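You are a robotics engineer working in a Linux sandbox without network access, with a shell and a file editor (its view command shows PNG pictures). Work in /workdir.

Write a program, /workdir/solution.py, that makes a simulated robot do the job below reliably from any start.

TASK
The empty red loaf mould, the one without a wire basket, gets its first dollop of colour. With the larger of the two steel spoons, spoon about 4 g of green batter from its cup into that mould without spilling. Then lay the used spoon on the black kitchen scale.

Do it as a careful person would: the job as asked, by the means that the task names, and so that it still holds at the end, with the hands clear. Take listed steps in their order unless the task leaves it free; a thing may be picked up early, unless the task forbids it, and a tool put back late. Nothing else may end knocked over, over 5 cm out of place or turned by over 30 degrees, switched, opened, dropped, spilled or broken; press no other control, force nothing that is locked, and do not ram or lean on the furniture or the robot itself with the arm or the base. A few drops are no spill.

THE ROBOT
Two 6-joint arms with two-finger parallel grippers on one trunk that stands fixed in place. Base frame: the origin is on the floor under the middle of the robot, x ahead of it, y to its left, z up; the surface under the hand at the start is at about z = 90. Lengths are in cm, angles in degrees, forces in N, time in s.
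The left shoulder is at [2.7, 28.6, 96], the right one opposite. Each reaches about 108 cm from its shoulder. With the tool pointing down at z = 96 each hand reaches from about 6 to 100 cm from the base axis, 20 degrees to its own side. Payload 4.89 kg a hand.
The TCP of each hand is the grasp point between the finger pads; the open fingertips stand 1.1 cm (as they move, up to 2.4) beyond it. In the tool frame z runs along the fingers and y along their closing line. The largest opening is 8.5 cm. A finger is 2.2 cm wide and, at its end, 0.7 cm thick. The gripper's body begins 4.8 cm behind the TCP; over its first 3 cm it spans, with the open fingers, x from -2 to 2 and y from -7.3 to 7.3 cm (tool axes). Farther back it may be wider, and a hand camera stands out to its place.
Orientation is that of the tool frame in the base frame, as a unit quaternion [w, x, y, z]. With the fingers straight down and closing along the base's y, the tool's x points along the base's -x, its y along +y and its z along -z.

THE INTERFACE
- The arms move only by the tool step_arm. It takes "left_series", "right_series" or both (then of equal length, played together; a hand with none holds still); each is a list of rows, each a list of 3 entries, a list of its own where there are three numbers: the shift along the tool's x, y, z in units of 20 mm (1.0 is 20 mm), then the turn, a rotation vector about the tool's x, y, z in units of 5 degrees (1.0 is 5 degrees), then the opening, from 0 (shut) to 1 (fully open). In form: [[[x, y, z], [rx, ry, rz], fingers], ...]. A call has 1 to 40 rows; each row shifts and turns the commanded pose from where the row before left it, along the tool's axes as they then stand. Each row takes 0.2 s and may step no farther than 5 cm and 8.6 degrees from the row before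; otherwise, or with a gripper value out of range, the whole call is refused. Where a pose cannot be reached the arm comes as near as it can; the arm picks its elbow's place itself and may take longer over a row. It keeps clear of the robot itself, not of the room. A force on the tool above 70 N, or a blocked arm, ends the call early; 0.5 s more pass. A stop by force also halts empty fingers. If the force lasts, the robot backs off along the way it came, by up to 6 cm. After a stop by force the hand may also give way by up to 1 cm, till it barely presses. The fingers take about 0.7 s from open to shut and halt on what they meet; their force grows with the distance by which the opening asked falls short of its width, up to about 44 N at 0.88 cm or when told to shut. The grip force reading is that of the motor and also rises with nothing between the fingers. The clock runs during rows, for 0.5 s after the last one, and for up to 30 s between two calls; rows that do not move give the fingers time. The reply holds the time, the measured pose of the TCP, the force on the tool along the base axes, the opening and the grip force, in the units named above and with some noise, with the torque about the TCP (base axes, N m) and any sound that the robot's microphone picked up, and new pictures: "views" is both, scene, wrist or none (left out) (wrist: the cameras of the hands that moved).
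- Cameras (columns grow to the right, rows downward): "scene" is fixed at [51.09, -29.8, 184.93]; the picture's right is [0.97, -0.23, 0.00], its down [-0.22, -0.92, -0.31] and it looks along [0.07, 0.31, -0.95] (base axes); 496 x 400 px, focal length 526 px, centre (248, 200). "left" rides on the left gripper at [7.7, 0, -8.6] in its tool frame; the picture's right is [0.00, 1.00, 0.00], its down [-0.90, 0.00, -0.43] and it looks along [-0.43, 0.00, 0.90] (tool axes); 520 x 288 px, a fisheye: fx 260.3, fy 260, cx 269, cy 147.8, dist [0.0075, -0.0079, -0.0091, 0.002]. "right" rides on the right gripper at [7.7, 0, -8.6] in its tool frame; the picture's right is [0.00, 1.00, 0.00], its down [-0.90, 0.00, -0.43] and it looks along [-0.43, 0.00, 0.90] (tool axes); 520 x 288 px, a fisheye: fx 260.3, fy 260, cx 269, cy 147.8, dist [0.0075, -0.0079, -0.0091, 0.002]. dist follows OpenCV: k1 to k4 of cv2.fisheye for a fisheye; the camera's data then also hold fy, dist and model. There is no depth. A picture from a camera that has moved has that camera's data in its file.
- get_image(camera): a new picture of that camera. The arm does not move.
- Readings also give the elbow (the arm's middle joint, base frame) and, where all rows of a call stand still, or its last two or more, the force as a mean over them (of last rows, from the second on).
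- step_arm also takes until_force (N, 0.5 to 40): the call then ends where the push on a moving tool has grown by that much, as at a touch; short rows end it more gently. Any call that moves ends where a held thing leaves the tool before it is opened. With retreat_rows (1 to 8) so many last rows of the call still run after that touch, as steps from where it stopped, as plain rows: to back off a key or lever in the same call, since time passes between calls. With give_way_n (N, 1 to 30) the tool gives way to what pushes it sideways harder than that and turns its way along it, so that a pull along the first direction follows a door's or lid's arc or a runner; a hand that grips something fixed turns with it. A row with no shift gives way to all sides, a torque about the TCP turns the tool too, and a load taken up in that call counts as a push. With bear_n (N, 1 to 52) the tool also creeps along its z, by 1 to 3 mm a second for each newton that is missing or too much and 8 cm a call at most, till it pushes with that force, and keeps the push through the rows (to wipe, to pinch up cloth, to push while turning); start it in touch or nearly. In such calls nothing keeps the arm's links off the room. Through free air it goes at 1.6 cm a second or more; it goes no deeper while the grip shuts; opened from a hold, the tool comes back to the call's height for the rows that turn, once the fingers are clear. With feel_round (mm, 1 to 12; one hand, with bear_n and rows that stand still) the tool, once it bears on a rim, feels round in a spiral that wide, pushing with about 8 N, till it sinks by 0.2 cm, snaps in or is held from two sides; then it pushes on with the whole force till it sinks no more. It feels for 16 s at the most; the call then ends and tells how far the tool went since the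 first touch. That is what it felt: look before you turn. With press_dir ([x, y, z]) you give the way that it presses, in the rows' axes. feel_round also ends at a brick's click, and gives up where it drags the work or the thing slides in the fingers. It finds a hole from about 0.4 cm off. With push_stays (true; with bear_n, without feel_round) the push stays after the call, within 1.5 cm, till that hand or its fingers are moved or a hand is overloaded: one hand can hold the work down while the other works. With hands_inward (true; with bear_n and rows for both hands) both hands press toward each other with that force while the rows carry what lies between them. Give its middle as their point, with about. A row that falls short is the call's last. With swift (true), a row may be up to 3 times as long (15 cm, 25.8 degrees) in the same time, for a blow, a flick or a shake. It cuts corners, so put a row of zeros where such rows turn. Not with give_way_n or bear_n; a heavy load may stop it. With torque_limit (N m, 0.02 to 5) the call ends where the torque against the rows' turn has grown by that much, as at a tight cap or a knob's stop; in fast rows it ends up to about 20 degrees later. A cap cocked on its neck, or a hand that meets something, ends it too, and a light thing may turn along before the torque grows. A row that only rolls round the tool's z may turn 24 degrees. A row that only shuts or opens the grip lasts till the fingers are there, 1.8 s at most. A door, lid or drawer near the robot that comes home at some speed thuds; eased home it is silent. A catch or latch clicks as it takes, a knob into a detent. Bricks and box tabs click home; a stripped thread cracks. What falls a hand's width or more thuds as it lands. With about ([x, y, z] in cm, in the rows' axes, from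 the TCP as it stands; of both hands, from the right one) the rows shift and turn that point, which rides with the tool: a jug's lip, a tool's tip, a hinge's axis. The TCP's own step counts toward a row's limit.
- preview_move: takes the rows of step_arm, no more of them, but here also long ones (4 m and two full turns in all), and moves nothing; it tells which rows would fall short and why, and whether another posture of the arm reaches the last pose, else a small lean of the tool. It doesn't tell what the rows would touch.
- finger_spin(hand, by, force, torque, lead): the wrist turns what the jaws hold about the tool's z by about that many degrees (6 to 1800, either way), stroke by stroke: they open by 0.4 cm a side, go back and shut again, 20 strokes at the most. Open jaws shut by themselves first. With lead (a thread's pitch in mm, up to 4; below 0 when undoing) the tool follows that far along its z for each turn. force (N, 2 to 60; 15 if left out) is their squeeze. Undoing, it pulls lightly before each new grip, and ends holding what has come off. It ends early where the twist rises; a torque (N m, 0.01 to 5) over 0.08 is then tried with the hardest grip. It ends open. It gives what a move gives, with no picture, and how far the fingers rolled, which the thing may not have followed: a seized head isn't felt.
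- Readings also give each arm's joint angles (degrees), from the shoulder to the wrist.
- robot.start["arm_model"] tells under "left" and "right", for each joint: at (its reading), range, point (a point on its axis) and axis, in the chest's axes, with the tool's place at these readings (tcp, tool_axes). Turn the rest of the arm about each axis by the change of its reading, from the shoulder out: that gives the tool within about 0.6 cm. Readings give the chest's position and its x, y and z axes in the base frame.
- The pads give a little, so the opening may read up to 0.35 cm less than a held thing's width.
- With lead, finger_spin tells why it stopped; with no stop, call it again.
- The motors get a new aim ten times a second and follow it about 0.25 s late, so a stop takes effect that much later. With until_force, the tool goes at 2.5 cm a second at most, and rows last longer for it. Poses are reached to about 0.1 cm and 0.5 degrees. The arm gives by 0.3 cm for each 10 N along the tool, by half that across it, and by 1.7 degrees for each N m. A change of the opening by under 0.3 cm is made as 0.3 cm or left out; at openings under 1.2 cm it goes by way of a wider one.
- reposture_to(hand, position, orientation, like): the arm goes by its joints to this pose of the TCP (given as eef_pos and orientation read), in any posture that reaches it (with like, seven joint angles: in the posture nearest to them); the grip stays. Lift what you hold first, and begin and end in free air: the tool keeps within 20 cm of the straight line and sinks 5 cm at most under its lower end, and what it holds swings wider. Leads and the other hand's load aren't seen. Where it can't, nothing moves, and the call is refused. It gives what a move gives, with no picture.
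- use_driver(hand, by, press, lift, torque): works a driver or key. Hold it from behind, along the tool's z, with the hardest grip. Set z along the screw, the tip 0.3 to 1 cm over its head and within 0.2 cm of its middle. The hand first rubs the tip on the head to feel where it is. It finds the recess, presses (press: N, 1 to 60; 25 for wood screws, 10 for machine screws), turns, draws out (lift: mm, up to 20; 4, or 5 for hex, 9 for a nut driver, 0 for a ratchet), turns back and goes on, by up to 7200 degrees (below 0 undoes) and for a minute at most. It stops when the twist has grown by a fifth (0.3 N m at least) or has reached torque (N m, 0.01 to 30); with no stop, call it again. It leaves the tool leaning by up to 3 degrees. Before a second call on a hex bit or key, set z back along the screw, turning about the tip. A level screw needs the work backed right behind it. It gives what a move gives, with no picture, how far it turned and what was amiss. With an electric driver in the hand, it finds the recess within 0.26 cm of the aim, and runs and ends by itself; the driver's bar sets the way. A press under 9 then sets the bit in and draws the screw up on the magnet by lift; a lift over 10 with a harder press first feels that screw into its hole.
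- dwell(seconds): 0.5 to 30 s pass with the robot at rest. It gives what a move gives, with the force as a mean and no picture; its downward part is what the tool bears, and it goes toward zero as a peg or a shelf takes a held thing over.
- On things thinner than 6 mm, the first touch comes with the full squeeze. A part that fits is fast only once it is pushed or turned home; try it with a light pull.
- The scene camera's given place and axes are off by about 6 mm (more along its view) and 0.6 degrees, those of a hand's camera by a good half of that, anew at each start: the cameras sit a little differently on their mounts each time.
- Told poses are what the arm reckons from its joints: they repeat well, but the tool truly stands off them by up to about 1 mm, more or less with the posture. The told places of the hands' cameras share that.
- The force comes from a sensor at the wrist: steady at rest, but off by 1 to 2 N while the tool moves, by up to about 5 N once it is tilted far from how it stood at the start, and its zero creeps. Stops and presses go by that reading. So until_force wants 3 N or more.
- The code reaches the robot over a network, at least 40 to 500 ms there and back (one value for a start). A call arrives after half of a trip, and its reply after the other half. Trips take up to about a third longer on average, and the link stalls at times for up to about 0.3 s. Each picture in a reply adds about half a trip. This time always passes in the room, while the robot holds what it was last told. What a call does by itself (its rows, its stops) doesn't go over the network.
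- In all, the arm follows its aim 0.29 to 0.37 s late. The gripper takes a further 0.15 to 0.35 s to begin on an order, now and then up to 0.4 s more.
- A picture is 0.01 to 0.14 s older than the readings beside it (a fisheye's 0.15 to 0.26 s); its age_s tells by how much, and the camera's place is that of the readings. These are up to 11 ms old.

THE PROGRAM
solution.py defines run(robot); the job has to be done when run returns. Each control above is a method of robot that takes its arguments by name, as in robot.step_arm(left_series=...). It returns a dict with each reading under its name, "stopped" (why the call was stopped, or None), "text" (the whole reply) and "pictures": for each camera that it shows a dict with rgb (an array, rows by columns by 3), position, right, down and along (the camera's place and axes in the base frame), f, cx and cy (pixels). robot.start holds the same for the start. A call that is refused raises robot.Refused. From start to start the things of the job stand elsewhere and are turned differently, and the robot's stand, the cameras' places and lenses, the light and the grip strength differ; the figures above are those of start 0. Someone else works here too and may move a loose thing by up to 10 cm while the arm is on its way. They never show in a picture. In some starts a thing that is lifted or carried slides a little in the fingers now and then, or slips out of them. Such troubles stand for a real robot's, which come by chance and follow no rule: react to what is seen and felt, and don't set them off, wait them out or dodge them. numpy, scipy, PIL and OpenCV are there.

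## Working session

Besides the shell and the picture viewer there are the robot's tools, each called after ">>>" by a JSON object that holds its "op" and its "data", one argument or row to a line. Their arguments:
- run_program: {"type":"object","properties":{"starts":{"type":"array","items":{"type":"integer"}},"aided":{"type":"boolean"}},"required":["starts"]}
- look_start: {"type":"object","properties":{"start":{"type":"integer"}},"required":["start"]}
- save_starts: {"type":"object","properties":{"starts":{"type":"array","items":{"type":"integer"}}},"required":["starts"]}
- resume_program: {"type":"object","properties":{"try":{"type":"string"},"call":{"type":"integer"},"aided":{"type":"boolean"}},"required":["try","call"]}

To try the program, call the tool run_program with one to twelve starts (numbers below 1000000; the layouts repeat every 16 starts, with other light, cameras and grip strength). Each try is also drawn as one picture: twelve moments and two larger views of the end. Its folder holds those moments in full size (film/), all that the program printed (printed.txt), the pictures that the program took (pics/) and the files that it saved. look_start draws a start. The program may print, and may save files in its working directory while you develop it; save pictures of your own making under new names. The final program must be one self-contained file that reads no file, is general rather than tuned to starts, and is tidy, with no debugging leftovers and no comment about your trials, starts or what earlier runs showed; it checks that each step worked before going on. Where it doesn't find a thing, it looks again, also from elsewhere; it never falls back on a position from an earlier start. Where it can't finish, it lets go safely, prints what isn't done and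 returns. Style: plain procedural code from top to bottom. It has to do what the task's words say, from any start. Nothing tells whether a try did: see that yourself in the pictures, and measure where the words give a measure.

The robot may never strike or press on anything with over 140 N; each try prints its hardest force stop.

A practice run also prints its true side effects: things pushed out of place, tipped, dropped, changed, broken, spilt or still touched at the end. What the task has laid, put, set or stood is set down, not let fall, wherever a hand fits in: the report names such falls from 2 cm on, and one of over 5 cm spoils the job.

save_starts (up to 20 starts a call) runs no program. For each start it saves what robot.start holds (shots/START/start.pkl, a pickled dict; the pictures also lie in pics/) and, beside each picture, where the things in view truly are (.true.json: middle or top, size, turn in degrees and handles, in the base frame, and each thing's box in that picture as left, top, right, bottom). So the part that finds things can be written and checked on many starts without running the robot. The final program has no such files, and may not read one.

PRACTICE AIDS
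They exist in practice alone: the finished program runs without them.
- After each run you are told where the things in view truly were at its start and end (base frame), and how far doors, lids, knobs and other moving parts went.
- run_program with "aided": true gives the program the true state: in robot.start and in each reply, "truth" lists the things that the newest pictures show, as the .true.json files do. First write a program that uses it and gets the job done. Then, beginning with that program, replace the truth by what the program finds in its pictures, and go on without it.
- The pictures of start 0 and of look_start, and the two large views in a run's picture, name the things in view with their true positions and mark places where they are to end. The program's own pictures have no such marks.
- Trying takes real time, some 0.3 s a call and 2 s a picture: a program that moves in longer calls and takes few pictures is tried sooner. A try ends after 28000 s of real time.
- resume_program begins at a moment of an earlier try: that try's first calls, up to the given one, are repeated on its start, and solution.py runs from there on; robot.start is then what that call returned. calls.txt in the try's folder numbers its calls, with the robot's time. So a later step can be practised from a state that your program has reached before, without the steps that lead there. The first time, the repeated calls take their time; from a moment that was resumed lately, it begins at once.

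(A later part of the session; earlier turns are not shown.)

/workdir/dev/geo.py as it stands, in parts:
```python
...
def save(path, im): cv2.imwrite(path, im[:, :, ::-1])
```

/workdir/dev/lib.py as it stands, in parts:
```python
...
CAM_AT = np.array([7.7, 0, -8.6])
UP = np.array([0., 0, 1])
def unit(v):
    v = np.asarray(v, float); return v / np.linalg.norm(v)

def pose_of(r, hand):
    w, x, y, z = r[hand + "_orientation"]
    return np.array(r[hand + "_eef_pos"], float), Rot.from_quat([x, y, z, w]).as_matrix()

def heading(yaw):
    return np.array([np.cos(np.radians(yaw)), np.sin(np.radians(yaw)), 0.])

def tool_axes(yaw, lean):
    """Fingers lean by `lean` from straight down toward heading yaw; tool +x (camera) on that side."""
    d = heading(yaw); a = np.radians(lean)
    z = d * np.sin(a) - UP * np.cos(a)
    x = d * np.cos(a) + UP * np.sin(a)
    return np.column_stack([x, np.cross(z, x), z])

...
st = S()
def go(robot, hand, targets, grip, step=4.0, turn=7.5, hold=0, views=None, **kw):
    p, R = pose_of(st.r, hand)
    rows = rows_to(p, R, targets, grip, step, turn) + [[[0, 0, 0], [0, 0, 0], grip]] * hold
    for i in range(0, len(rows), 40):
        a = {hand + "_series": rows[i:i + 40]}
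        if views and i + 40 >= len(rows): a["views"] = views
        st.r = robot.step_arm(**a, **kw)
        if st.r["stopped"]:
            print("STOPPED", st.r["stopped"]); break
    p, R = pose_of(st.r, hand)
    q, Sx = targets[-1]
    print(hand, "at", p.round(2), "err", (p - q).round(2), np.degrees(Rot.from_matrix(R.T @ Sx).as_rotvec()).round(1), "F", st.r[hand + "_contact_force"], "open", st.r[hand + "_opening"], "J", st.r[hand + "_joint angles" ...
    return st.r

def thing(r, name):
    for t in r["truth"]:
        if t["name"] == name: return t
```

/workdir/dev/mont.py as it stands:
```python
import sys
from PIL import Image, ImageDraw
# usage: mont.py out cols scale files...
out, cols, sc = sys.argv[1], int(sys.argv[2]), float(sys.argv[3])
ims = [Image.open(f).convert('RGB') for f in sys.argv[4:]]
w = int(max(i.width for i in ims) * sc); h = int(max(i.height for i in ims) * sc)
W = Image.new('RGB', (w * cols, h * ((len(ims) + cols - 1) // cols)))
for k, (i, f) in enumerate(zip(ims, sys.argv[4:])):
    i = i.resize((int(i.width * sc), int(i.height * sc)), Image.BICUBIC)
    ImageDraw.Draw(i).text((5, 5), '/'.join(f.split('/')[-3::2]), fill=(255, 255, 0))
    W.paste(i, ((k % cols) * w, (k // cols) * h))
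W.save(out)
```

View /workdir/v/a.png

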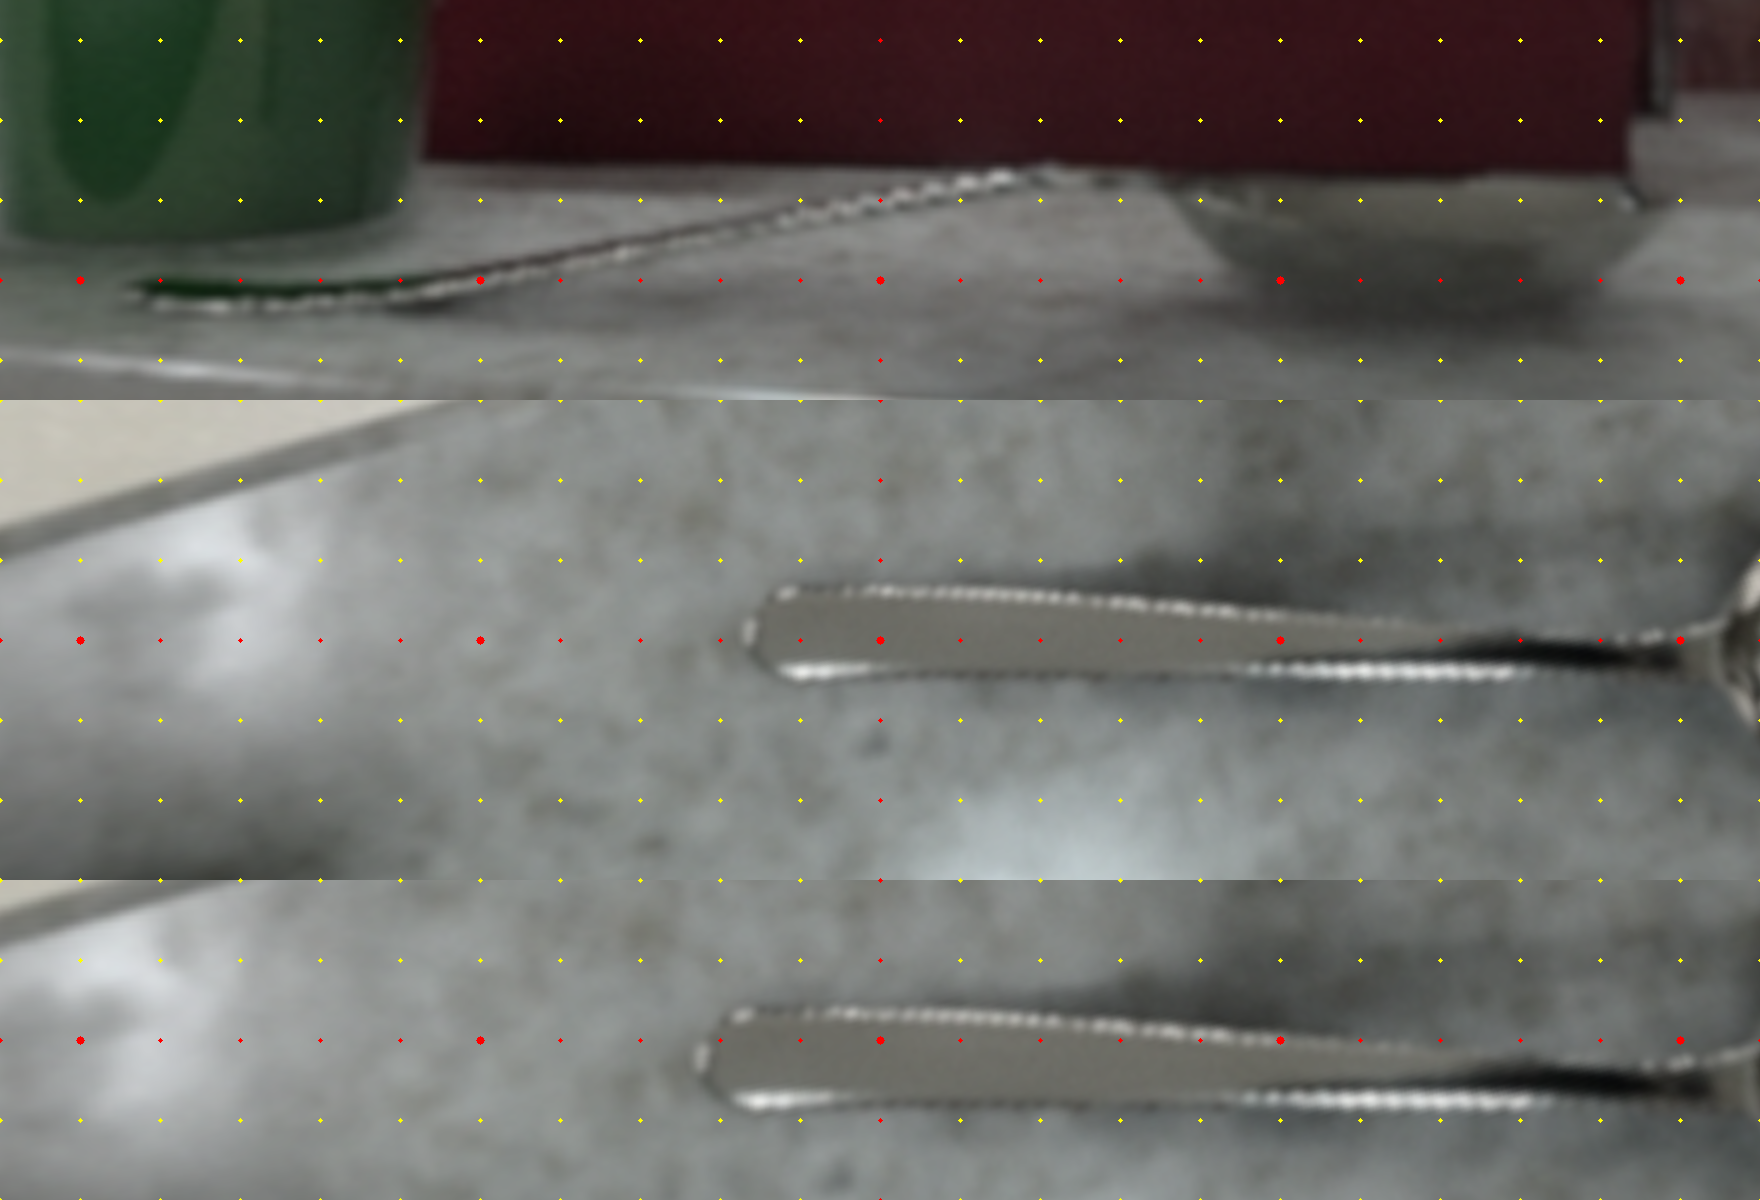

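View /workdir/v/b.png

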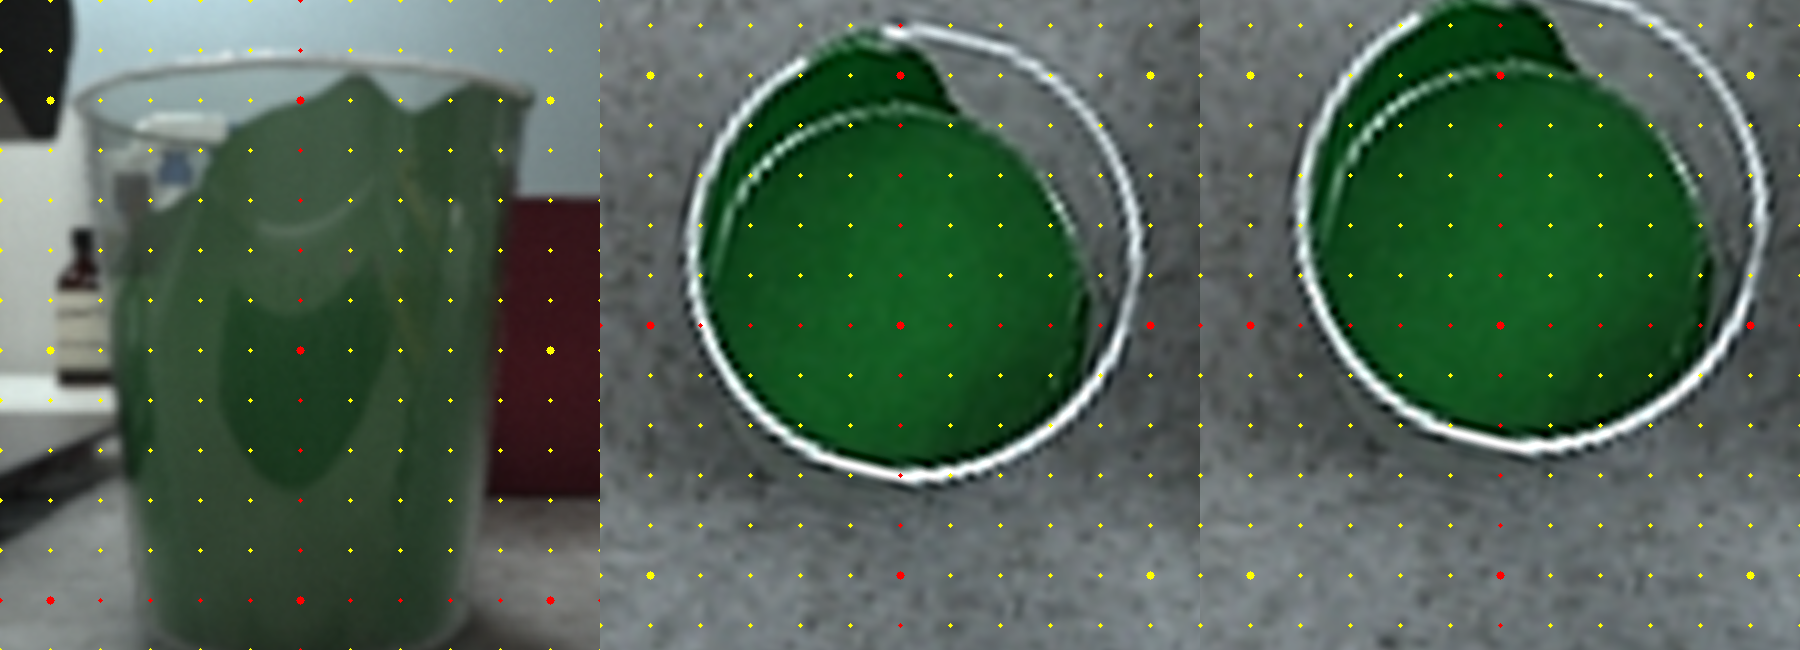

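```bash
cd /workdir; cat >> dev/lib.py <<'EOF'

LEAN = 35.0
GRIP_S = -3.0
BOWL_S, BOWL_Z = 6.45, 1.65
TIP = 2.35

def spoon_axes(yaw, pitch, roll=0):
    return Rot.from_euler("ZYX", [yaw, pitch, roll], degrees=True).as_matrix()

def grasp_in_spoon(lean=LEAN, s=GRIP_S, gap=0.1):
    R = tool_axes(0, lean)
    tip = np.array([s - BOWL_S, 0, gap + 1.1 * np.sin(np.radians(abs(lean))) - BOWL_Z])
    return tip - TIP * R[:, 2], R

def tool_for(bowl, yaw, pitch, roll=0, G=None):
    g, Rg = G if G is not None else grasp_in_spoon()
    A = spoon_axes(yaw, pitch, roll)
    return np.asarray(bowl, float) + A @ g, A @ Rg

def cam_pose(cam, yaw, pitch_down, flip=False):
    a = heading(yaw) * np.cos(np.radians(pitch_down)) - UP * np.sin(np.radians(pitch_down))
    up = heading(yaw) * np.sin(np.radians(pitch_down)) + UP * np.cos(np.radians(pitch_down))
    if flip: up = -up
    z = 0.903 * a + 0.43 * up
    x = -0.43 * a + 0.903 * up
    z = unit(z); x = unit(x - z * (x @ z))
    R = np.column_stack([x, np.cross(z, x), z])
    return np.asarray(cam) - R @ CAM_AT, R

def glide(a, b, n):
    a, b = np.array(a, float), np.array(b, float)
    return [tool_for(v[:3], *v[3:]) for v in (a + (b - a) * (i + 1) / n for i in range(n))]

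def pick_aided(robot):
    p, R = pose_of(st.r, "left")
    for k in range(4):
        sp = thing(st.r, "spoon")
        c, yaw = np.array(sp["centre"]), sp["yaw"]
        bowl = c + heading(yaw) * BOWL_S; bowl[2] = 90 + BOWL_Z
        q, Rg = tool_for(bowl, yaw, 0)
        if k == 0:
            go(robot, "left", [(np.array([q[0], q[1], 115]), tool_axes(-100, 0)), (q + [0, 0, 10], Rg)], 0.35, views="both")
        else:
            go(robot, "left", [(q + [0, 0, 2], Rg)], 0.35, views="wrist")
            if thing(st.r, "spoon")["centre"] == sp["centre"]: break
    r = go(robot, "left", [(q - [0, 0, 0.6], Rg)], 0.35, step=0.3, until_force=4)
    p, R = pose_of(r, "left")
    print("touch", p - q)
    r = go(robot, "left", [(q, Rg)], 0.35)
    r = go(robot, "left", [(q, Rg)], 0.0, hold=4, views="wrist")
    print(r["left_gripper_force"], thing(r, "spoon"))
    r = go(robot, "left", [(q + [0, 0, 15], Rg)], 0.0, step=2, views="wrist")
    print(r["left_gripper_force"], thing(r, "spoon"))
    return bowl + [0, 0, 15], yaw
EOF
cat > dev/e2.py <<'EOF'
def run(robot):
    st.r = robot.start
    bowl, yaw = pick_aided(robot)
    robot.get_image(camera="scene")
    st.r = robot.dwell(seconds=0.5)
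    cup = np.array(thing(st.r, "cup of green batter")["centre"])
    Y = -60
    d = heading(Y)
    b = cup + d * 0.7
    q, Rq = cam_pose(np.array([cup[0] - 12, cup[1] - 16, 108]), 53, 20, True)
    go(robot, "right", [(q, Rq)], 1, views="wrist")
    a0 = [*bowl, yaw, 0, 0]
    a1 = [b[0], b[1], 106, Y, 35, 0]
    go(robot, "left", glide(a0, a1, 15), 0, views="both")
    robot.get_image(camera="right")
    a2 = [b[0], b[1], 97.3, Y, 35, 0]
    r = go(robot, "left", glide(a1, a2, 15), 0, views="wrist", until_force=4)
    robot.get_image(camera="right")
    print(r["text"])
    robot.dwell(seconds=2)
    a3 = [b[0], b[1], 102.5, Y, 25, 0]
    r = go(robot, "left", glide(a2, a3, 12), 0, views="wrist")
    robot.get_image(camera="right")
    for k in range(3):
        r = robot.dwell(seconds=2)
        robot.get_image(camera="left")
        robot.get_image(camera="right")
    print(r["text"]); print(r["truth"])
EOF
cat dev/lib.py dev/e2.py > solution.py
```

```text
(no output)
```

>>> {"op": "run_program", "data": {
  "starts": [13],
  "aided": true
}}

```text
start 13: the program ran to its end; ended at 44 s after 26 calls; force stops 0; side effects: dessert spoon is still touched; picture: runs/003_start13/film.png
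truly, at the start (base frame, cm): spoon middle [72.0, 46.1, 90.9], turned -38.0 degrees; cup of green batter middle [66.1, 12.1, 95.0], turned -167.0 degrees; empty loaf mould middle [90.0, 10.0, 94.7], turned -90.0 degrees; kitchen scale pan top [81.8, -22.0, 91.8], turned -90.0 degrees; kitchen scale tare button middle [71.4, -27.5, 91.9], slid to -0.0 (shut 0.0, open 0.2); kitchen scale middle [80.0, -22.0, 90.9], turned -90.0 degrees
truly, at the end (base frame, cm): spoon middle [63.5, 17.0, 104.4], turned -56.0 degrees; cup of green batter middle [66.2, 12.0, 95.0], turned -167.0 degrees; empty loaf mould middle [90.0, 10.0, 94.7], turned -90.0 degrees; kitchen scale pan top [81.8, -22.0, 91.8], turned -90.0 degrees; kitchen scale middle [80.0, -22.0, 90.9], turned -90.0 degrees; pink spatula spoon middle [96.2, 35.8, 90.4], turned -47.0 degrees
truly, parts that move: kitchen scale tare button slides from 0 (shut) to 2 (open) mm: -0 at the start, -0 to -0 on the way, -0 at the end; top left drawer unit drawer slides from 0 (shut) to 475 (open) mm: 0 at the start, 0 to 0 on the way, 0 at the end
866, -0.499, 0.0]
left_contact_force: [-0.2, -1.1, 1.7]
left_ft_torque: [0.12, -0.05, 0.01]
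left_opening: 1.04
left_gripper_force: 42.7
left_joint angles: [9.8, 15.3, 0.0, 87.2, 102.5, 90.0, 129.9]
left_elbow: [16.89, 39.4, 137.0]
right_eef_pos: [60.99, 5.29, 107.35]
right_orientation: [0.339, -0.411, 0.829, 0.171]
right_contact_force: [2.3, 1.4, 0.9]
right_ft_torque: [-0.27, 0.27, 0.14]
right_opening: 8.52
right_gripper_force: 0.0
right_joint angles: [23.1, 16.8, 0.0, 101.5, 158.9, 69.5, -22.0]
right_elbow: [17.09, -36.49, 136.7]
left joints allow a turn about the tool's z of: [300.0, -40.0]
chest position: [-0.01, -0.01, 95.98]
chest axes: [[1.0, 0.0, 0.0], [0.0, 1.0, 0.0], [0.0, 0.0, 1.0]]
left at [ 61.7   19.58 107.92] err [-0.07 -0.02 -0.06] [-0.2  0.3  0.1] F [-0.4, -0.9, -0.7] open 1.04 J [5.8, 9.2, 0.0, 91.4, 106.4, 82.3, 126.3] t 35.0
t: 44.0
left_eef_pos: [61.7, 19.58, 107.94]
left_orientation: [0.041, 0.863, -0.497, 0.074]
left_contact_force: [-0.2, -1.0, -0.6]
left_mean force: [-0.36, -0.89, -0.69]
left_ft_torque: [0.19, -0.04, 0.03]
left_opening: 1.04
left_gripper_force: 43.1
left_joint angles: [5.8, 9.2, 0.0, 91.4, 106.4, 82.3, 126.3]
left_elbow: [12.69, 40.6, 138.0]
right_eef_pos: [60.99, 5.29, 107.35]
right_orientation: [0.339, -0.411, 0.829, 0.171]
right_contact_force: [2.2, 1.1, 0.8]
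right_mean force: [2.26, 1.1, 0.9]
right_ft_torque: [-0.23, 0.25, 0.15]
right_opening: 8.52
right_gripper_force: 0.0
right_joint angles: [23.1, 16.9, 0.0, 101.5, 158.9, 69.5, -22.0]
right_elbow: [17.09, -36.49, 136.7]
chest position: [-0.01, -0.01, 95.98]
chest axes: [[1.0, 0.0, 0.0], [0.0, 1.0, 0.0], [0.0, 0.0, 1.0]]
[{'name': 'spoon', 'centre': [63.5, 17.0, 104.4], 'size': [18.9, 3.9, 1.8], 'yaw': -56.0, 'tilt': 34, 'foot_top_z': [98.7, 110.0], 'handles': [[62.1, 18.9, 105.5]]}, {'name': 'cup of green batter', 'centre': [66.2, 12.0, 95.0], 'size': [8.8, 8.6, 10.0], 'yaw': -167.0, 'tilt': 0, 'foot_top_z': [90.0, 100.0]}, {'name': 'empty loaf mould', 'centre': [90.0, 10.0, 94.7], 'size': [30.8, 10.4, 9.5], 'yaw': -90.0, 'tilt': 0, 'foot_top_z': [90.0, 99.5]}, {'name': 'kitchen scale pan', 'top': [81.8, -22.0, 91.8], 'size': [14.6, 14.0], 'yaw': -90.0}, {'name': 'kitchen scale', 'centre': [80.0, -22.0, 90.9], 'size': [17.0, 22.0, 1.8], 'yaw': -90.0, 'tilt': 0, 'foot_top_z': [90.0, 91.8]}, {'name': 'pink spatula spoon', 'centre': [96.2, 35.8, 90.4], 'size': [21.0, 2.8, 0.9], 'yaw': -47.0, 'tilt': 1, 'foot_top_z': [89.8, 91.0], 'handles': [[93.5, 38.7, 90.3]]}]
```

```bash
cd /workdir; grep -E "^(left at|right at|touch|STOP|[0-9])" runs/003_start13/printed.txt | cut -c1-260; ls runs/003_start13/pics | grep png | tr '\n' ' '; python3 dev/mont.py v/a.png 4 1 $(ls runs/003_start13/pics/*.png | grep -v scene)
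```

```text
left at [ 68.55  48.73 102.67] err [-0.02 -0.05  0.01] [ 0.3 -0.  -0.1] F [0.7, -0.2, -0.6] open 3.0 J [-31.0, 10.2, 0.0, 106.7, 130.7, 57.5, 114.9] t 5.0
left at [68.56 48.78 94.6 ] err [-0.01  0.   -0.06] [ 0.1 -0.   0.2] F [0.9, -0.1, -0.1] open 3.0 J [-30.9, 16.5, 0.0, 112.7, 143.4, 57.6, 115.5] t 6.6
left at [66.97 40.52 94.63] err [ 0.03  0.03 -0.03] [-0.5  0.3  0.1] F [0.5, 0.7, -0.6] open 3.0 J [-22.8, 13.3, 0.0, 119.0, 153.0, 61.4, 127.8] t 8.1
STOPPED stopped in row 9 (left hand): the force on the tool changed by as much as was asked; the commanded pose now lies on the row's line, as far along as the tool got
left at [66.96 40.49 92.64] err [ 0.02 -0.    0.58] [ 0.2  0.  -0.1] F [0.9, 0.4, 0.2] open 3.0 J [-23.0, 15.5, 0.0, 120.0, 155.6, 60.7, 127.1] t 10.7
touch [ 0.02159496 -0.00385564 -0.01594138]
left at [66.96 40.49 92.64] err [ 0.02 -0.   -0.02] [ 0.2  0.  -0.1] F [0.8, 0.5, -0.1] open 3.0 J [-23.0, 15.5, 0.0, 119.9, 155.5, 60.7, 127.1] t 11.7
left at [66.94 40.49 92.68] err [ 0.   -0.    0.02] [-0.2 -0.5  0.1] F [-0.8, 0.6, 1.2] open 1.04 J [-23.1, 15.5, 0.0, 120.4, 156.8, 60.6, 127.7] t 13.5
42.6 {'name': 'spoon', 'centre': [70.5, 38.1, 90.9], 'size': [18.9, 3.9, 1.8], 'yaw': -32.0, 'tilt': 18, 'foot_top_z': [89.4, 92.4], 'handles': [[68.3, 39.5, 90.9]]}
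left at [ 66.92  40.45 107.57] err [-0.02 -0.04 -0.09] [ 0.1  0.1 -0.1] F [0.3, 0.0, -2.4] open 1.04 J [-23.0, 3.2, 0.0, 108.5, 131.9, 60.8, 127.2] t 16.0
42.8 {'name': 'spoon', 'centre': [70.5, 38.1, 105.8], 'size': [18.9, 3.9, 1.8], 'yaw': -32.0, 'tilt': 18, 'foot_top_z': [104.2, 107.4], 'handles': [[68.3, 39.5, 105.8]]}
right at [ 61.     5.3  107.37] err [-0.03 -0.    0.1 ] [ 0.1  0.1 -0.1] F [2.4, 1.2, 1.0] open 8.52 J [23.1, 16.8, 0.0, 101.4, 158.8, 69.5, -22.1] t 20.3
left at [ 62.41  18.57 113.  ] err [ 0.09 -0.08 -0.02] [0.1 0.1 0.1] F [0.1, 0.5, 0.3] open 1.04 J [9.9, 14.2, 0.0, 75.8, 89.9, 90.0, 130.0] t 24.2
left at [ 62.33  18.68 104.34] err [0.01 0.03 0.02] [-0.  -0.   0.1] F [-0.2, -1.1, 1.7] open 1.04 J [9.8, 15.3, 0.0, 87.2, 102.5, 90.0, 129.9] t 28.8
left at [ 61.7   19.58 107.92] err [-0.07 -0.02 -0.06] [-0.2  0.3  0.1] F [-0.4, -0.9, -0.7] open 1.04 J [5.8, 9.2, 0.0, 91.4, 106.4, 82.3, 126.3] t 35.0
000_left.png 000_right.png 000_scene.png 001_left.png 001_scene.png 002_left.png 003_left.png 007_left.png 008_left.png 010_scene.png 012_right.png 013_left.png 013_scene.png 014_right.png 015_left.png 016_right.png 019_left.png 020_right.png 023_left.png 024_right.png 026_left.png 027_right.png 030_left.png 031_right.png 
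```

View /workdir/v/a.png

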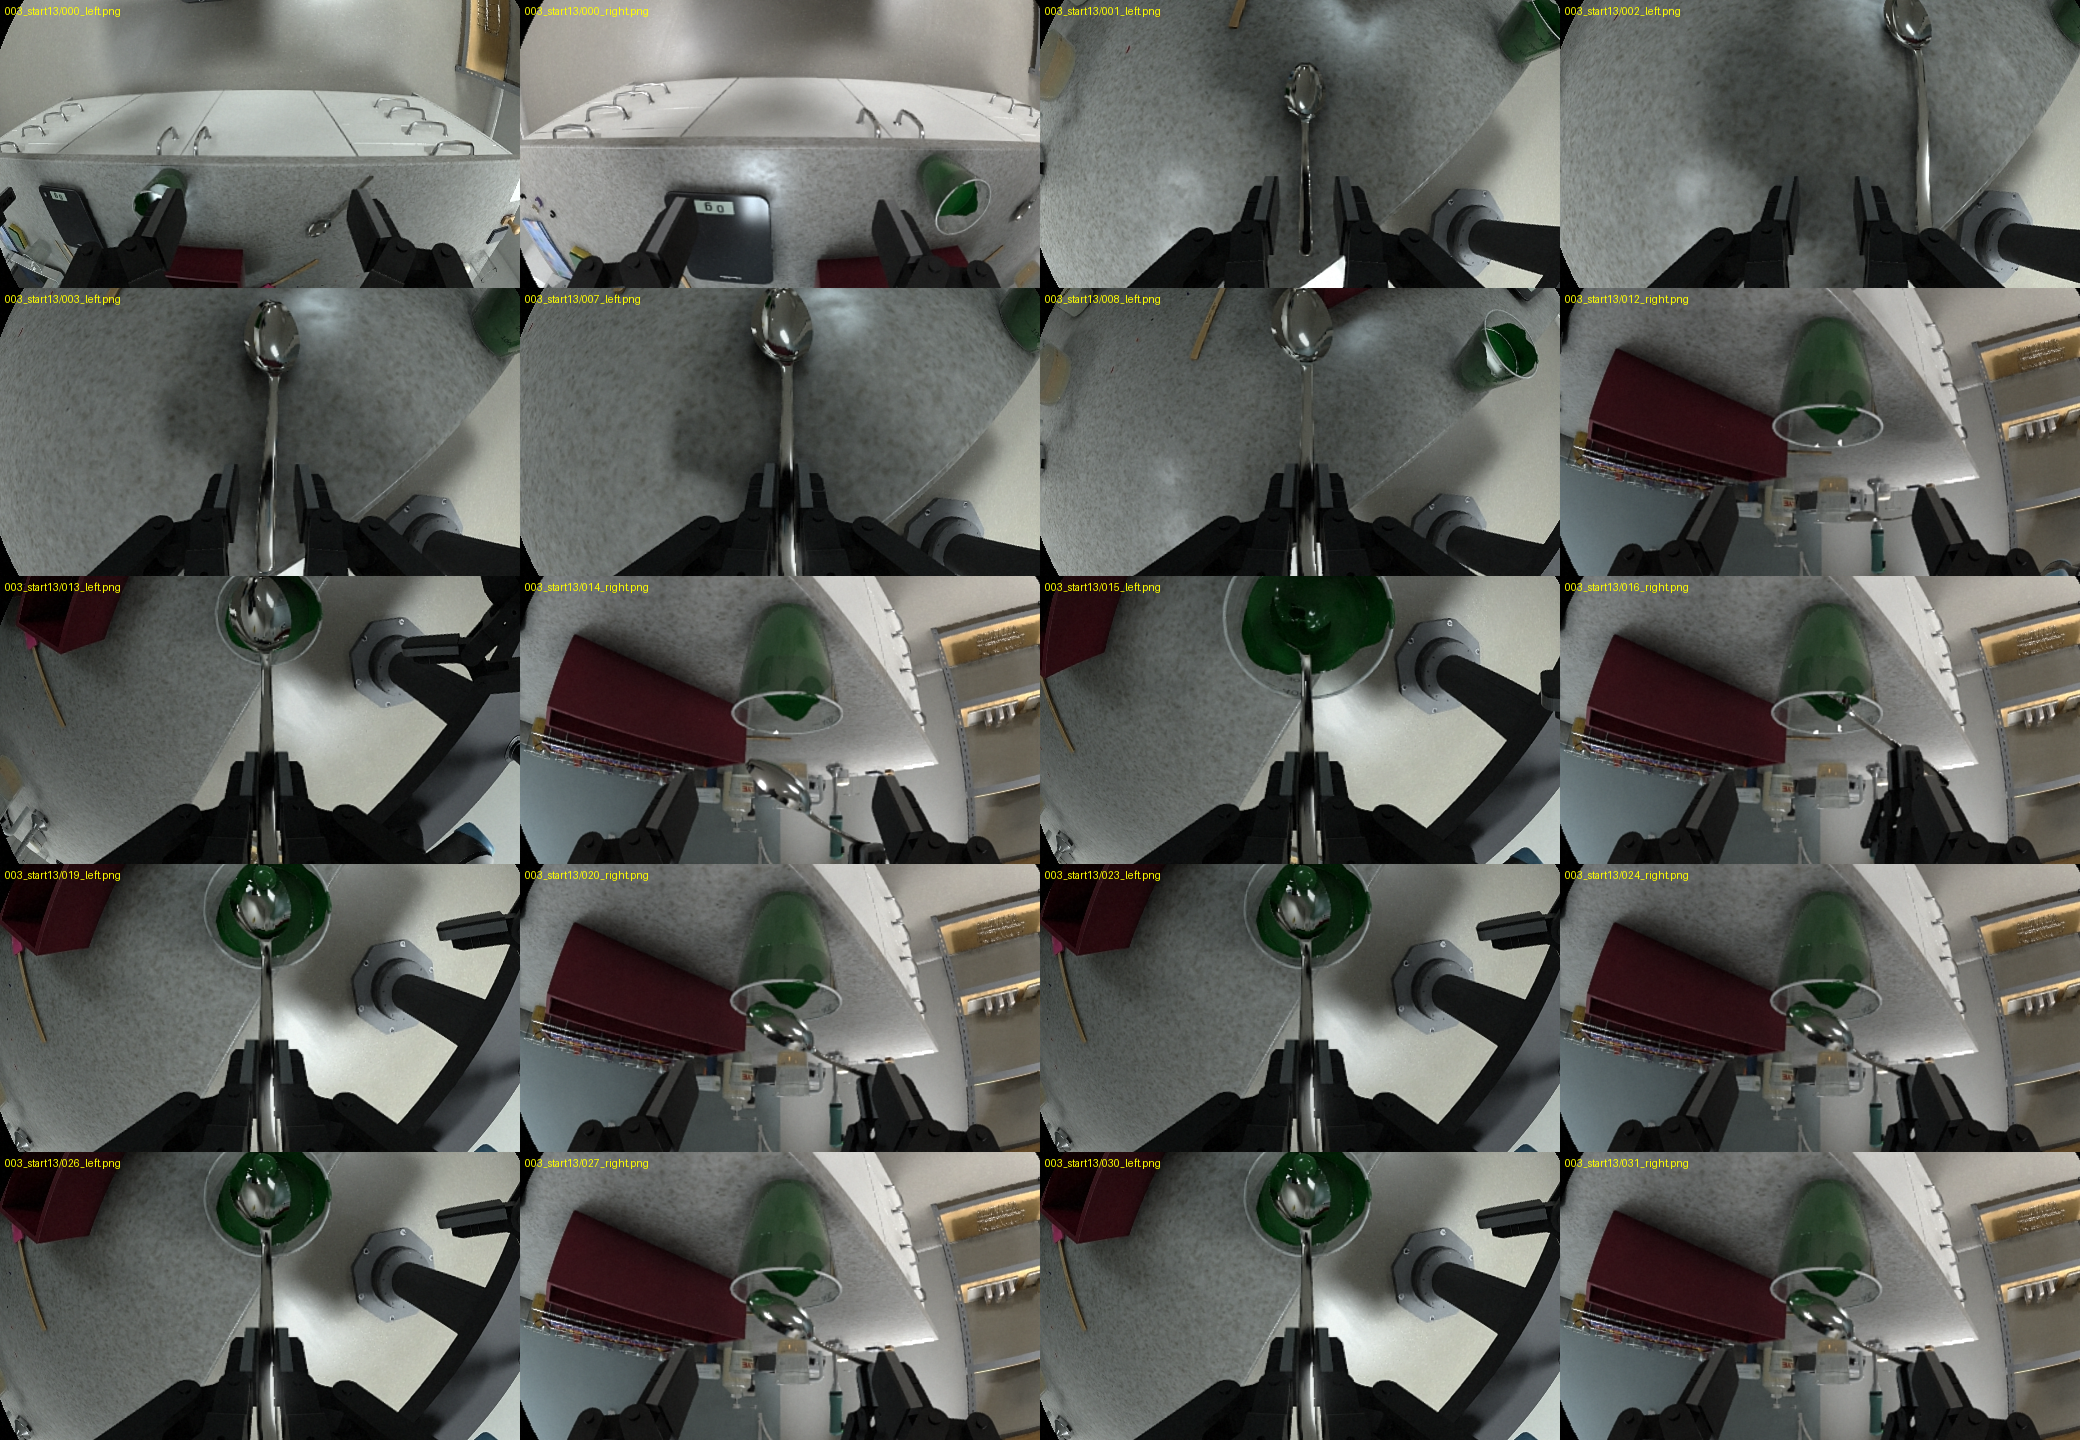

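```bash
cd /workdir; cat > dev/crop.py <<'EOF'
import sys
from PIL import Image, ImageDraw
# usage: crop.py out cols scale x0 y0 x1 y1 files...
out, cols, sc = sys.argv[1], int(sys.argv[2]), float(sys.argv[3])
box = tuple(map(int, sys.argv[4:8])); fs = sys.argv[8:]
w, h = int((box[2]-box[0])*sc), int((box[3]-box[1])*sc)
W = Image.new('RGB', (w * cols, h * ((len(fs) + cols - 1) // cols)))
for k, f in enumerate(fs):
    i = Image.open(f).convert('RGB').crop(box).resize((w, h), Image.BICUBIC).point(lambda v: 255*(v/255)**0.75)
    ImageDraw.Draw(i).text((5, 5), '/'.join(f.split('/')[-3::2]), fill=(255, 255, 0))
    W.paste(i, ((k % cols) * w, (k // cols) * h))
W.save(out)
EOF
P=runs/003_start13/pics; python3 dev/crop.py v/a.png 4 3 200 0 340 288 $P/003_left.png $P/007_left.png $P/015_left.png $P/030_left.png;  python3 dev/crop.py v/b.png 3 3 200 90 400 288 $P/014_right.png $P/016_right.png $P/031_right.png
```

```text
(no output)
```

View /workdir/v/a.png

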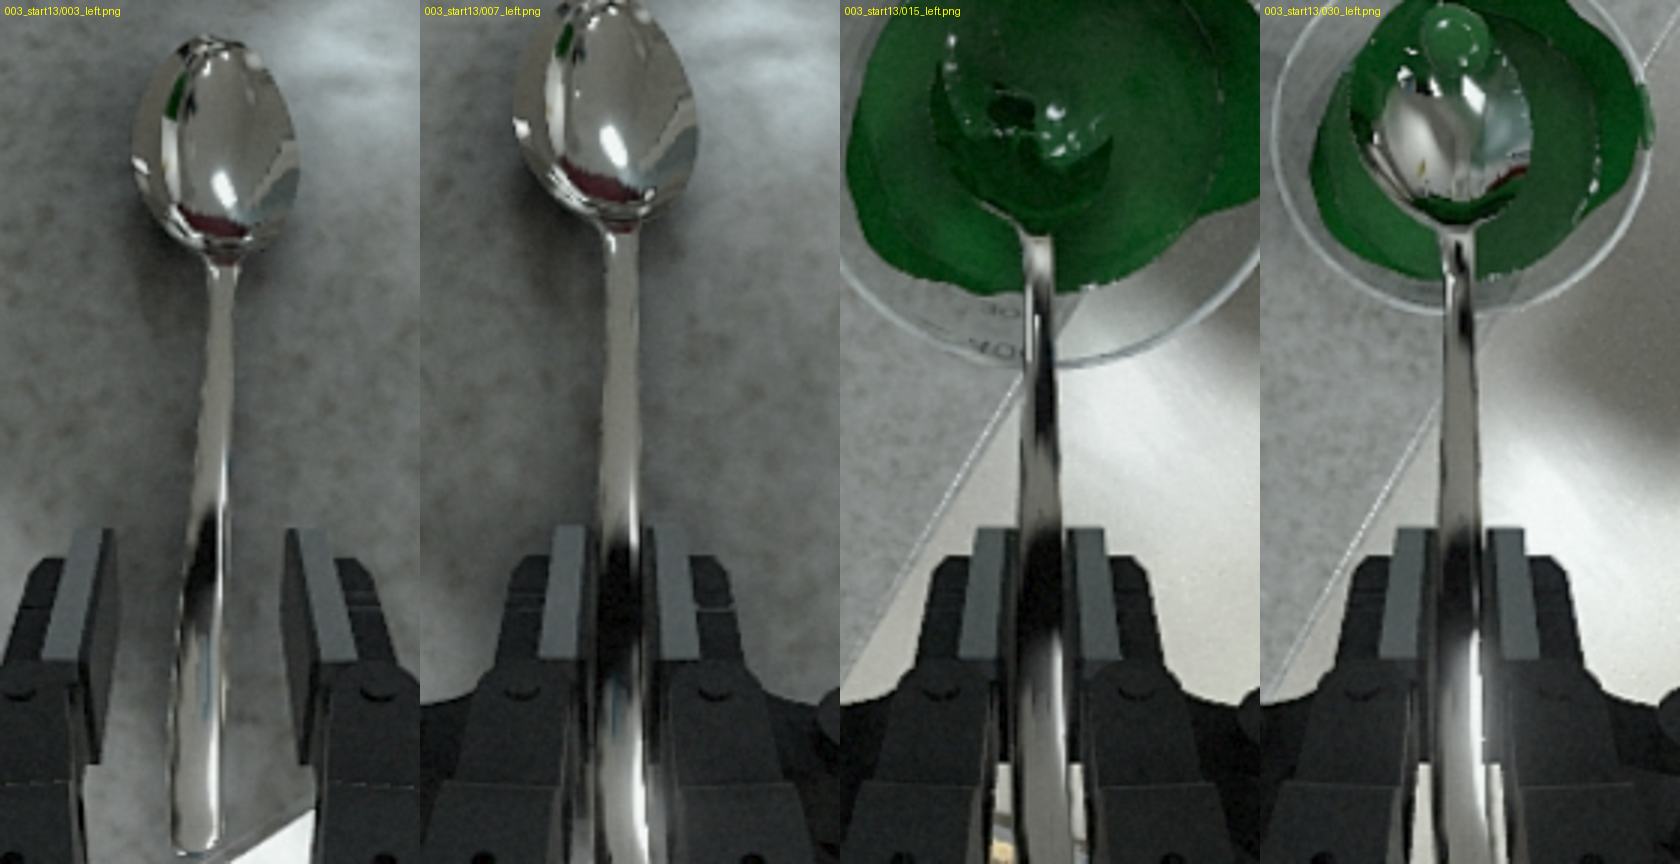

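View /workdir/v/b.png

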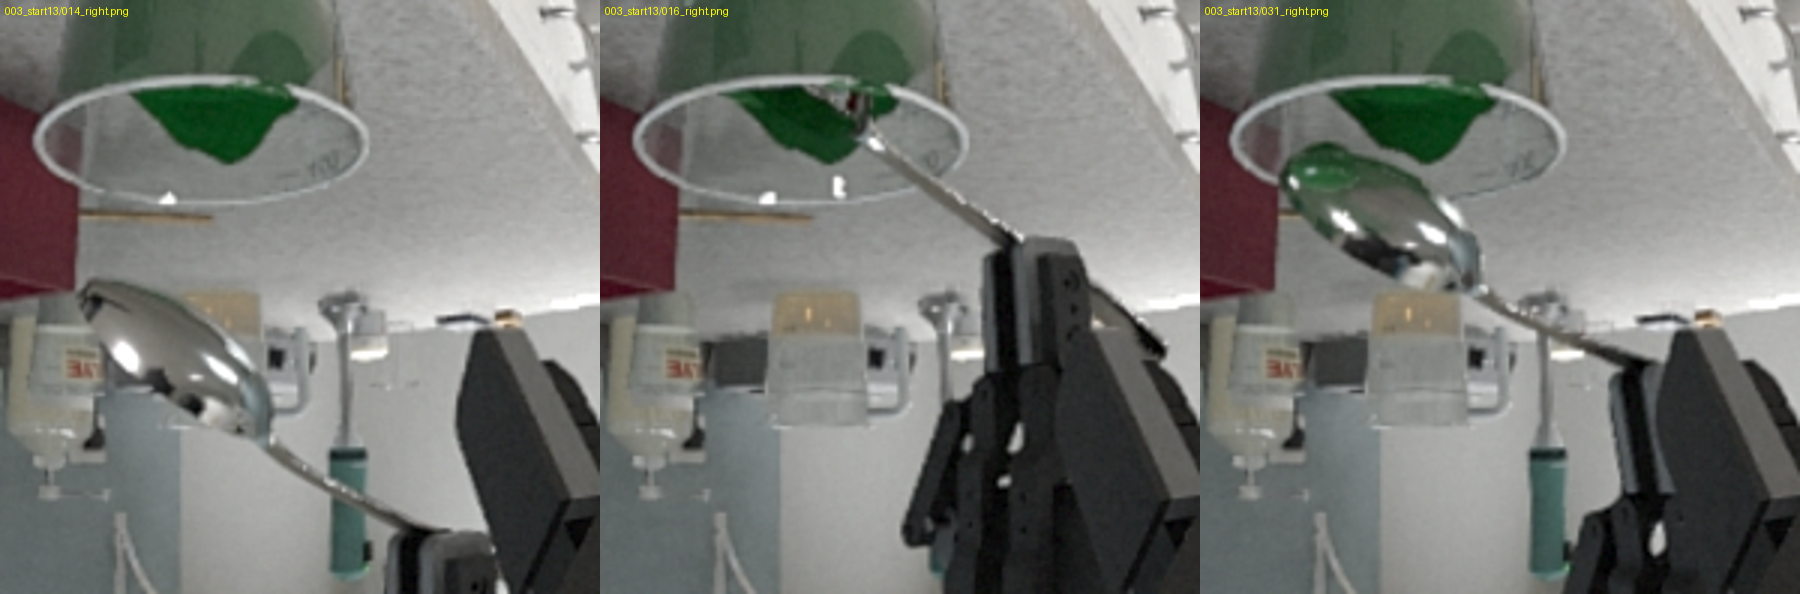

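```bash
cd /workdir; sed -i 's/^TIP = 2.35/TIP = 2.4/' dev/lib.py; sed -i 's/^    print(hand, "at", /    if not getattr(st, "quiet", 0): print(hand, "at", /' dev/lib.py; cat > dev/e3.py <<'EOF'
def brief(sp): return sp["centre"], sp["yaw"], "tilt", sp["tilt"], sp["foot_top_z"], sp["handles"]
def run(robot):
    st.r = robot.start; st.quiet = 1
    first = True
    for lean, s, gap, slow, fin in [(35,-3,0.15,0,0),(35,-3,0.15,1,0),(35,-1.5,0.15,0,0),(35,-1.5,0.15,1,0),(35,0,0.15,0,0),(35,0,0.15,1,0),(35,1,0.15,1,0),(35,-4.5,0.1,1,0),(0,-3,0.15,0,0),(0,-3,0.15,1,0),(0,-1,0.15,1,0),(0,0.5,0.15,0,0),(20,-2,0.15,1,0),(35,-2,0.15,1,0.07)]:
        G = grasp_in_spoon(lean, s, gap)
        for k in range(4):
            sp = thing(st.r, "spoon")
            c, yaw = np.array(sp["centre"]), sp["yaw"]
            bowl = c + heading(yaw) * BOWL_S; bowl[2] = 90 + BOWL_Z
            q, Rg = tool_for(bowl, yaw, 0, G=G)
            if first:
                go(robot, "left", [(np.array([q[0], q[1], 115]), tool_axes(-100, 0)), (q + [0, 0, 10], Rg)], 0.35, views="both"); first = False
            else:
                go(robot, "left", [(q + [0, 0, 2], Rg)], 0.35, views="wrist" if st.r["t"] < 9 else None)
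                if thing(st.r, "spoon")["centre"] == sp["centre"]: break
        print("---", lean, s, gap, slow, fin, "before", *brief(sp))
        r = go(robot, "left", [(q, Rg)], 0.35, step=1)
        if slow:
            rows = [[[0,0,0],[0,0,0],float(max(g, fin))] for g in np.linspace(0.3, 0.0, 8)] + [[[0,0,0],[0,0,0],fin]] * 3
            r = st.r = robot.step_arm(left_series=rows)
        else:
            r = go(robot, "left", [(q, Rg)], fin, hold=4)
        print("  shut", r["left_opening"], r["left_gripper_force"], r["left_contact_force"], *brief(thing(r, "spoon")))
        r = go(robot, "left", [(q + [0, 0, 3], Rg)], fin, step=1, views="wrist")
        print("  lift", r["left_opening"], r["left_gripper_force"], *brief(thing(r, "spoon")))
        r = go(robot, "left", [(q + [0, 0, 0.1], Rg)], fin, step=1)
        r = go(robot, "left", [(q + [0, 0, 0.1], Rg)], 0.35, hold=4)
        r = go(robot, "left", [(q + [0, 0, 3], Rg)], 0.35, hold=3)
EOF
cat dev/lib.py dev/e3.py > solution.py
```

```text
(no output)
```

>>> {"op": "run_program", "data": {
  "starts": [3],
  "aided": true
}}

```text
start 3: the program ran to its end; ended at 178 s after 101 calls; force stops 0; side effects: none; picture: runs/004_start3/film.png
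truly, at the start (base frame, cm): spoon middle [79.5, 56.4, 90.9], turned -36.0 degrees; cup of green batter middle [72.0, 10.0, 95.0], turned 122.0 degrees; empty loaf mould middle [86.5, 8.5, 94.7], turned -83.0 degrees; kitchen scale pan top [76.8, -22.0, 91.8], turned -90.0 degrees; kitchen scale tare button middle [66.4, -27.5, 91.9], slid to -0.0 (shut 0.0, open 0.2); kitchen scale middle [75.0, -22.0, 90.9], turned -90.0 degrees; pink spatula spoon middle [91.2, 35.8, 90.4], turned -47.0 degrees
truly, at the end (base frame, cm): spoon middle [74.6, 61.6, 90.9], turned -37.0 degrees; cup of green batter middle [72.0, 10.0, 95.0], turned 122.0 degrees; empty loaf mould middle [86.5, 8.5, 94.7], turned -83.0 degrees; kitchen scale pan top [76.8, -22.0, 91.8], turned -90.0 degrees; top left drawer unit drawer middle [82.1, 83.0, 76.5], slid to 0.0 (shut 0.0, open 47.5); stick blender middle [92.0, 81.0, 107.0], turned -90.0 degrees; kitchen scale tare button middle [66.4, -27.5, 91.9], slid to -0.0 (shut 0.0, open 0.2); mixing pitcher middle [100.4, 70.5, 97.8], turned -10.0 degrees; kitchen scale middle [75.0, -22.0, 90.9], turned -90.0 degrees; pink spatula spoon middle [91.2, 35.8, 90.4], turned -47.0 degrees; kitchen timer middle [95.0, 93.0, 91.7], turned -80.0 degrees; second left drawer unit drawer middle [82.1, 83.0, 61.3], slid to 0.0 (shut 0.0, open 47.5)
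truly, parts that move: kitchen scale tare button slides from 0 (shut) to 2 (open) mm: -0 at the start, -0 to -0 on the way, -0 at the end; top left drawer unit drawer slides from 0 (shut) to 475 (open) mm: 0 at the start, 0 to 0 on the way, 0 at the end; dial turns from 0 (shut) to 355 (open) degrees: 0 at the start, 0 to 0 on the way, 0 at the end; second left drawer unit drawer slides from 0 (shut) to 475 (open) mm: 0 at the start, 0 to 0 on the way, 0 at the end
8, 94.9] [[72.5, 63.2, 93.8]]
--- 35 0 0.15 1 0 before [74.5, 61.6, 90.9] -38.0 tilt 0 [90.0, 91.8] [[72.4, 63.2, 90.8]]
  shut 0.79 25.8 [-0.2, 0.3, 1.8] [74.5, 61.6, 90.9] -38.0 tilt 0 [90.0, 91.8] [[72.4, 63.2, 90.8]]
  lift 0.79 25.6 [74.5, 61.7, 93.9] -38.0 tilt 0 [93.0, 94.8] [[72.4, 63.3, 93.9]]
--- 35 1 0.15 1 0 before [74.4, 61.4, 90.9] -38.0 tilt 17 [89.4, 92.4] [[72.3, 63.0, 90.9]]
  shut 0.72 29.9 [-0.2, 0.0, 2.5] [74.4, 61.5, 90.9] -37.0 tilt 8 [89.7, 92.1] [[72.3, 63.1, 90.9]]
  lift 0.72 29.6 [74.4, 61.5, 93.9] -37.0 tilt 8 [92.7, 95.1] [[72.3, 63.1, 93.9]]
--- 35 -4.5 0.1 1 0 before [74.5, 61.6, 90.9] -37.0 tilt 0 [90.0, 91.8] [[72.4, 63.2, 90.8]]
  shut 1.12 32.2 [-0.4, 0.1, 2.6] [74.5, 61.6, 90.9] -37.0 tilt 0 [90.0, 91.8] [[72.4, 63.2, 90.8]]
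  lift 1.12 32.2 [74.5, 61.7, 93.9] -37.0 tilt 0 [93.0, 94.8] [[72.4, 63.2, 93.9]]
--- 0 -3 0.15 0 0 before [74.6, 61.6, 90.9] -37.0 tilt 0 [90.0, 91.8] [[72.5, 63.2, 90.8]]
  shut 1.04 35.4 [0.1, 0.5, 0.6] [74.6, 61.7, 90.9] -37.0 tilt 0 [90.0, 91.8] [[72.5, 63.2, 90.8]]
  lift 1.04 35.4 [74.5, 61.6, 93.9] -37.0 tilt 0 [93.0, 94.8] [[72.4, 63.2, 93.8]]
--- 0 -3 0.15 1 0 before [74.6, 61.6, 90.9] -37.0 tilt 4 [89.9, 91.9] [[72.4, 63.1, 90.8]]
  shut 1.04 36.0 [0.0, 0.5, 0.3] [74.6, 61.6, 90.9] -37.0 tilt 3 [89.9, 91.9] [[72.5, 63.2, 90.8]]
  lift 1.04 36.2 [74.6, 61.6, 93.9] -37.0 tilt 3 [92.9, 94.9] [[72.5, 63.2, 93.9]]
--- 0 -1 0.15 1 0 before [74.6, 61.6, 90.9] -37.0 tilt 4 [89.9, 91.9] [[72.5, 63.2, 90.8]]
  shut 0.83 13.3 [0.1, 0.3, 0.1] [74.6, 61.6, 90.9] -37.0 tilt 3 [89.9, 91.9] [[72.5, 63.2, 90.8]]
  lift 0.83 12.7 [74.6, 61.6, 93.9] -37.0 tilt 3 [92.9, 94.9] [[72.5, 63.2, 93.9]]
--- 0 0.5 0.15 0 0 before [74.6, 61.6, 90.9] -37.0 tilt 4 [89.9, 91.9] [[72.5, 63.2, 90.8]]
  shut 0.72 35.6 [0.5, 0.8, 0.4] [74.6, 61.6, 90.9] -37.0 tilt 3 [89.9, 91.9] [[72.5, 63.2, 90.8]]
  lift 0.72 34.9 [74.6, 61.6, 93.9] -37.0 tilt 3 [92.8, 94.9] [[72.5, 63.2, 93.8]]
--- 20 -2 0.15 1 0 before [74.5, 61.6, 90.9] -37.0 tilt 4 [89.9, 91.9] [[72.4, 63.2, 90.8]]
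  shut 0.97 19.3 [0.1, 0.2, 1.1] [74.5, 61.6, 90.9] -37.0 tilt 4 [89.9, 91.9] [[72.4, 63.2, 90.8]]
  lift 0.97 18.8 [74.5, 61.6, 93.7] -37.0 tilt 4 [92.7, 94.7] [[72.4, 63.2, 93.7]]
--- 35 -2 0.15 1 0.07 before [74.5, 61.6, 90.9] -37.0 tilt 4 [89.9, 91.9] [[72.4, 63.2, 90.8]]
  shut 0.97 21.8 [-0.4, 0.4, 2.5] [74.5, 61.6, 90.9] -37.0 tilt 4 [89.9, 91.9] [[72.4, 63.2, 90.8]]
  lift 0.97 21.8 [74.5, 61.7, 94.0] -37.0 tilt 4 [92.9, 95.0] [[72.4, 63.3, 93.9]]
```

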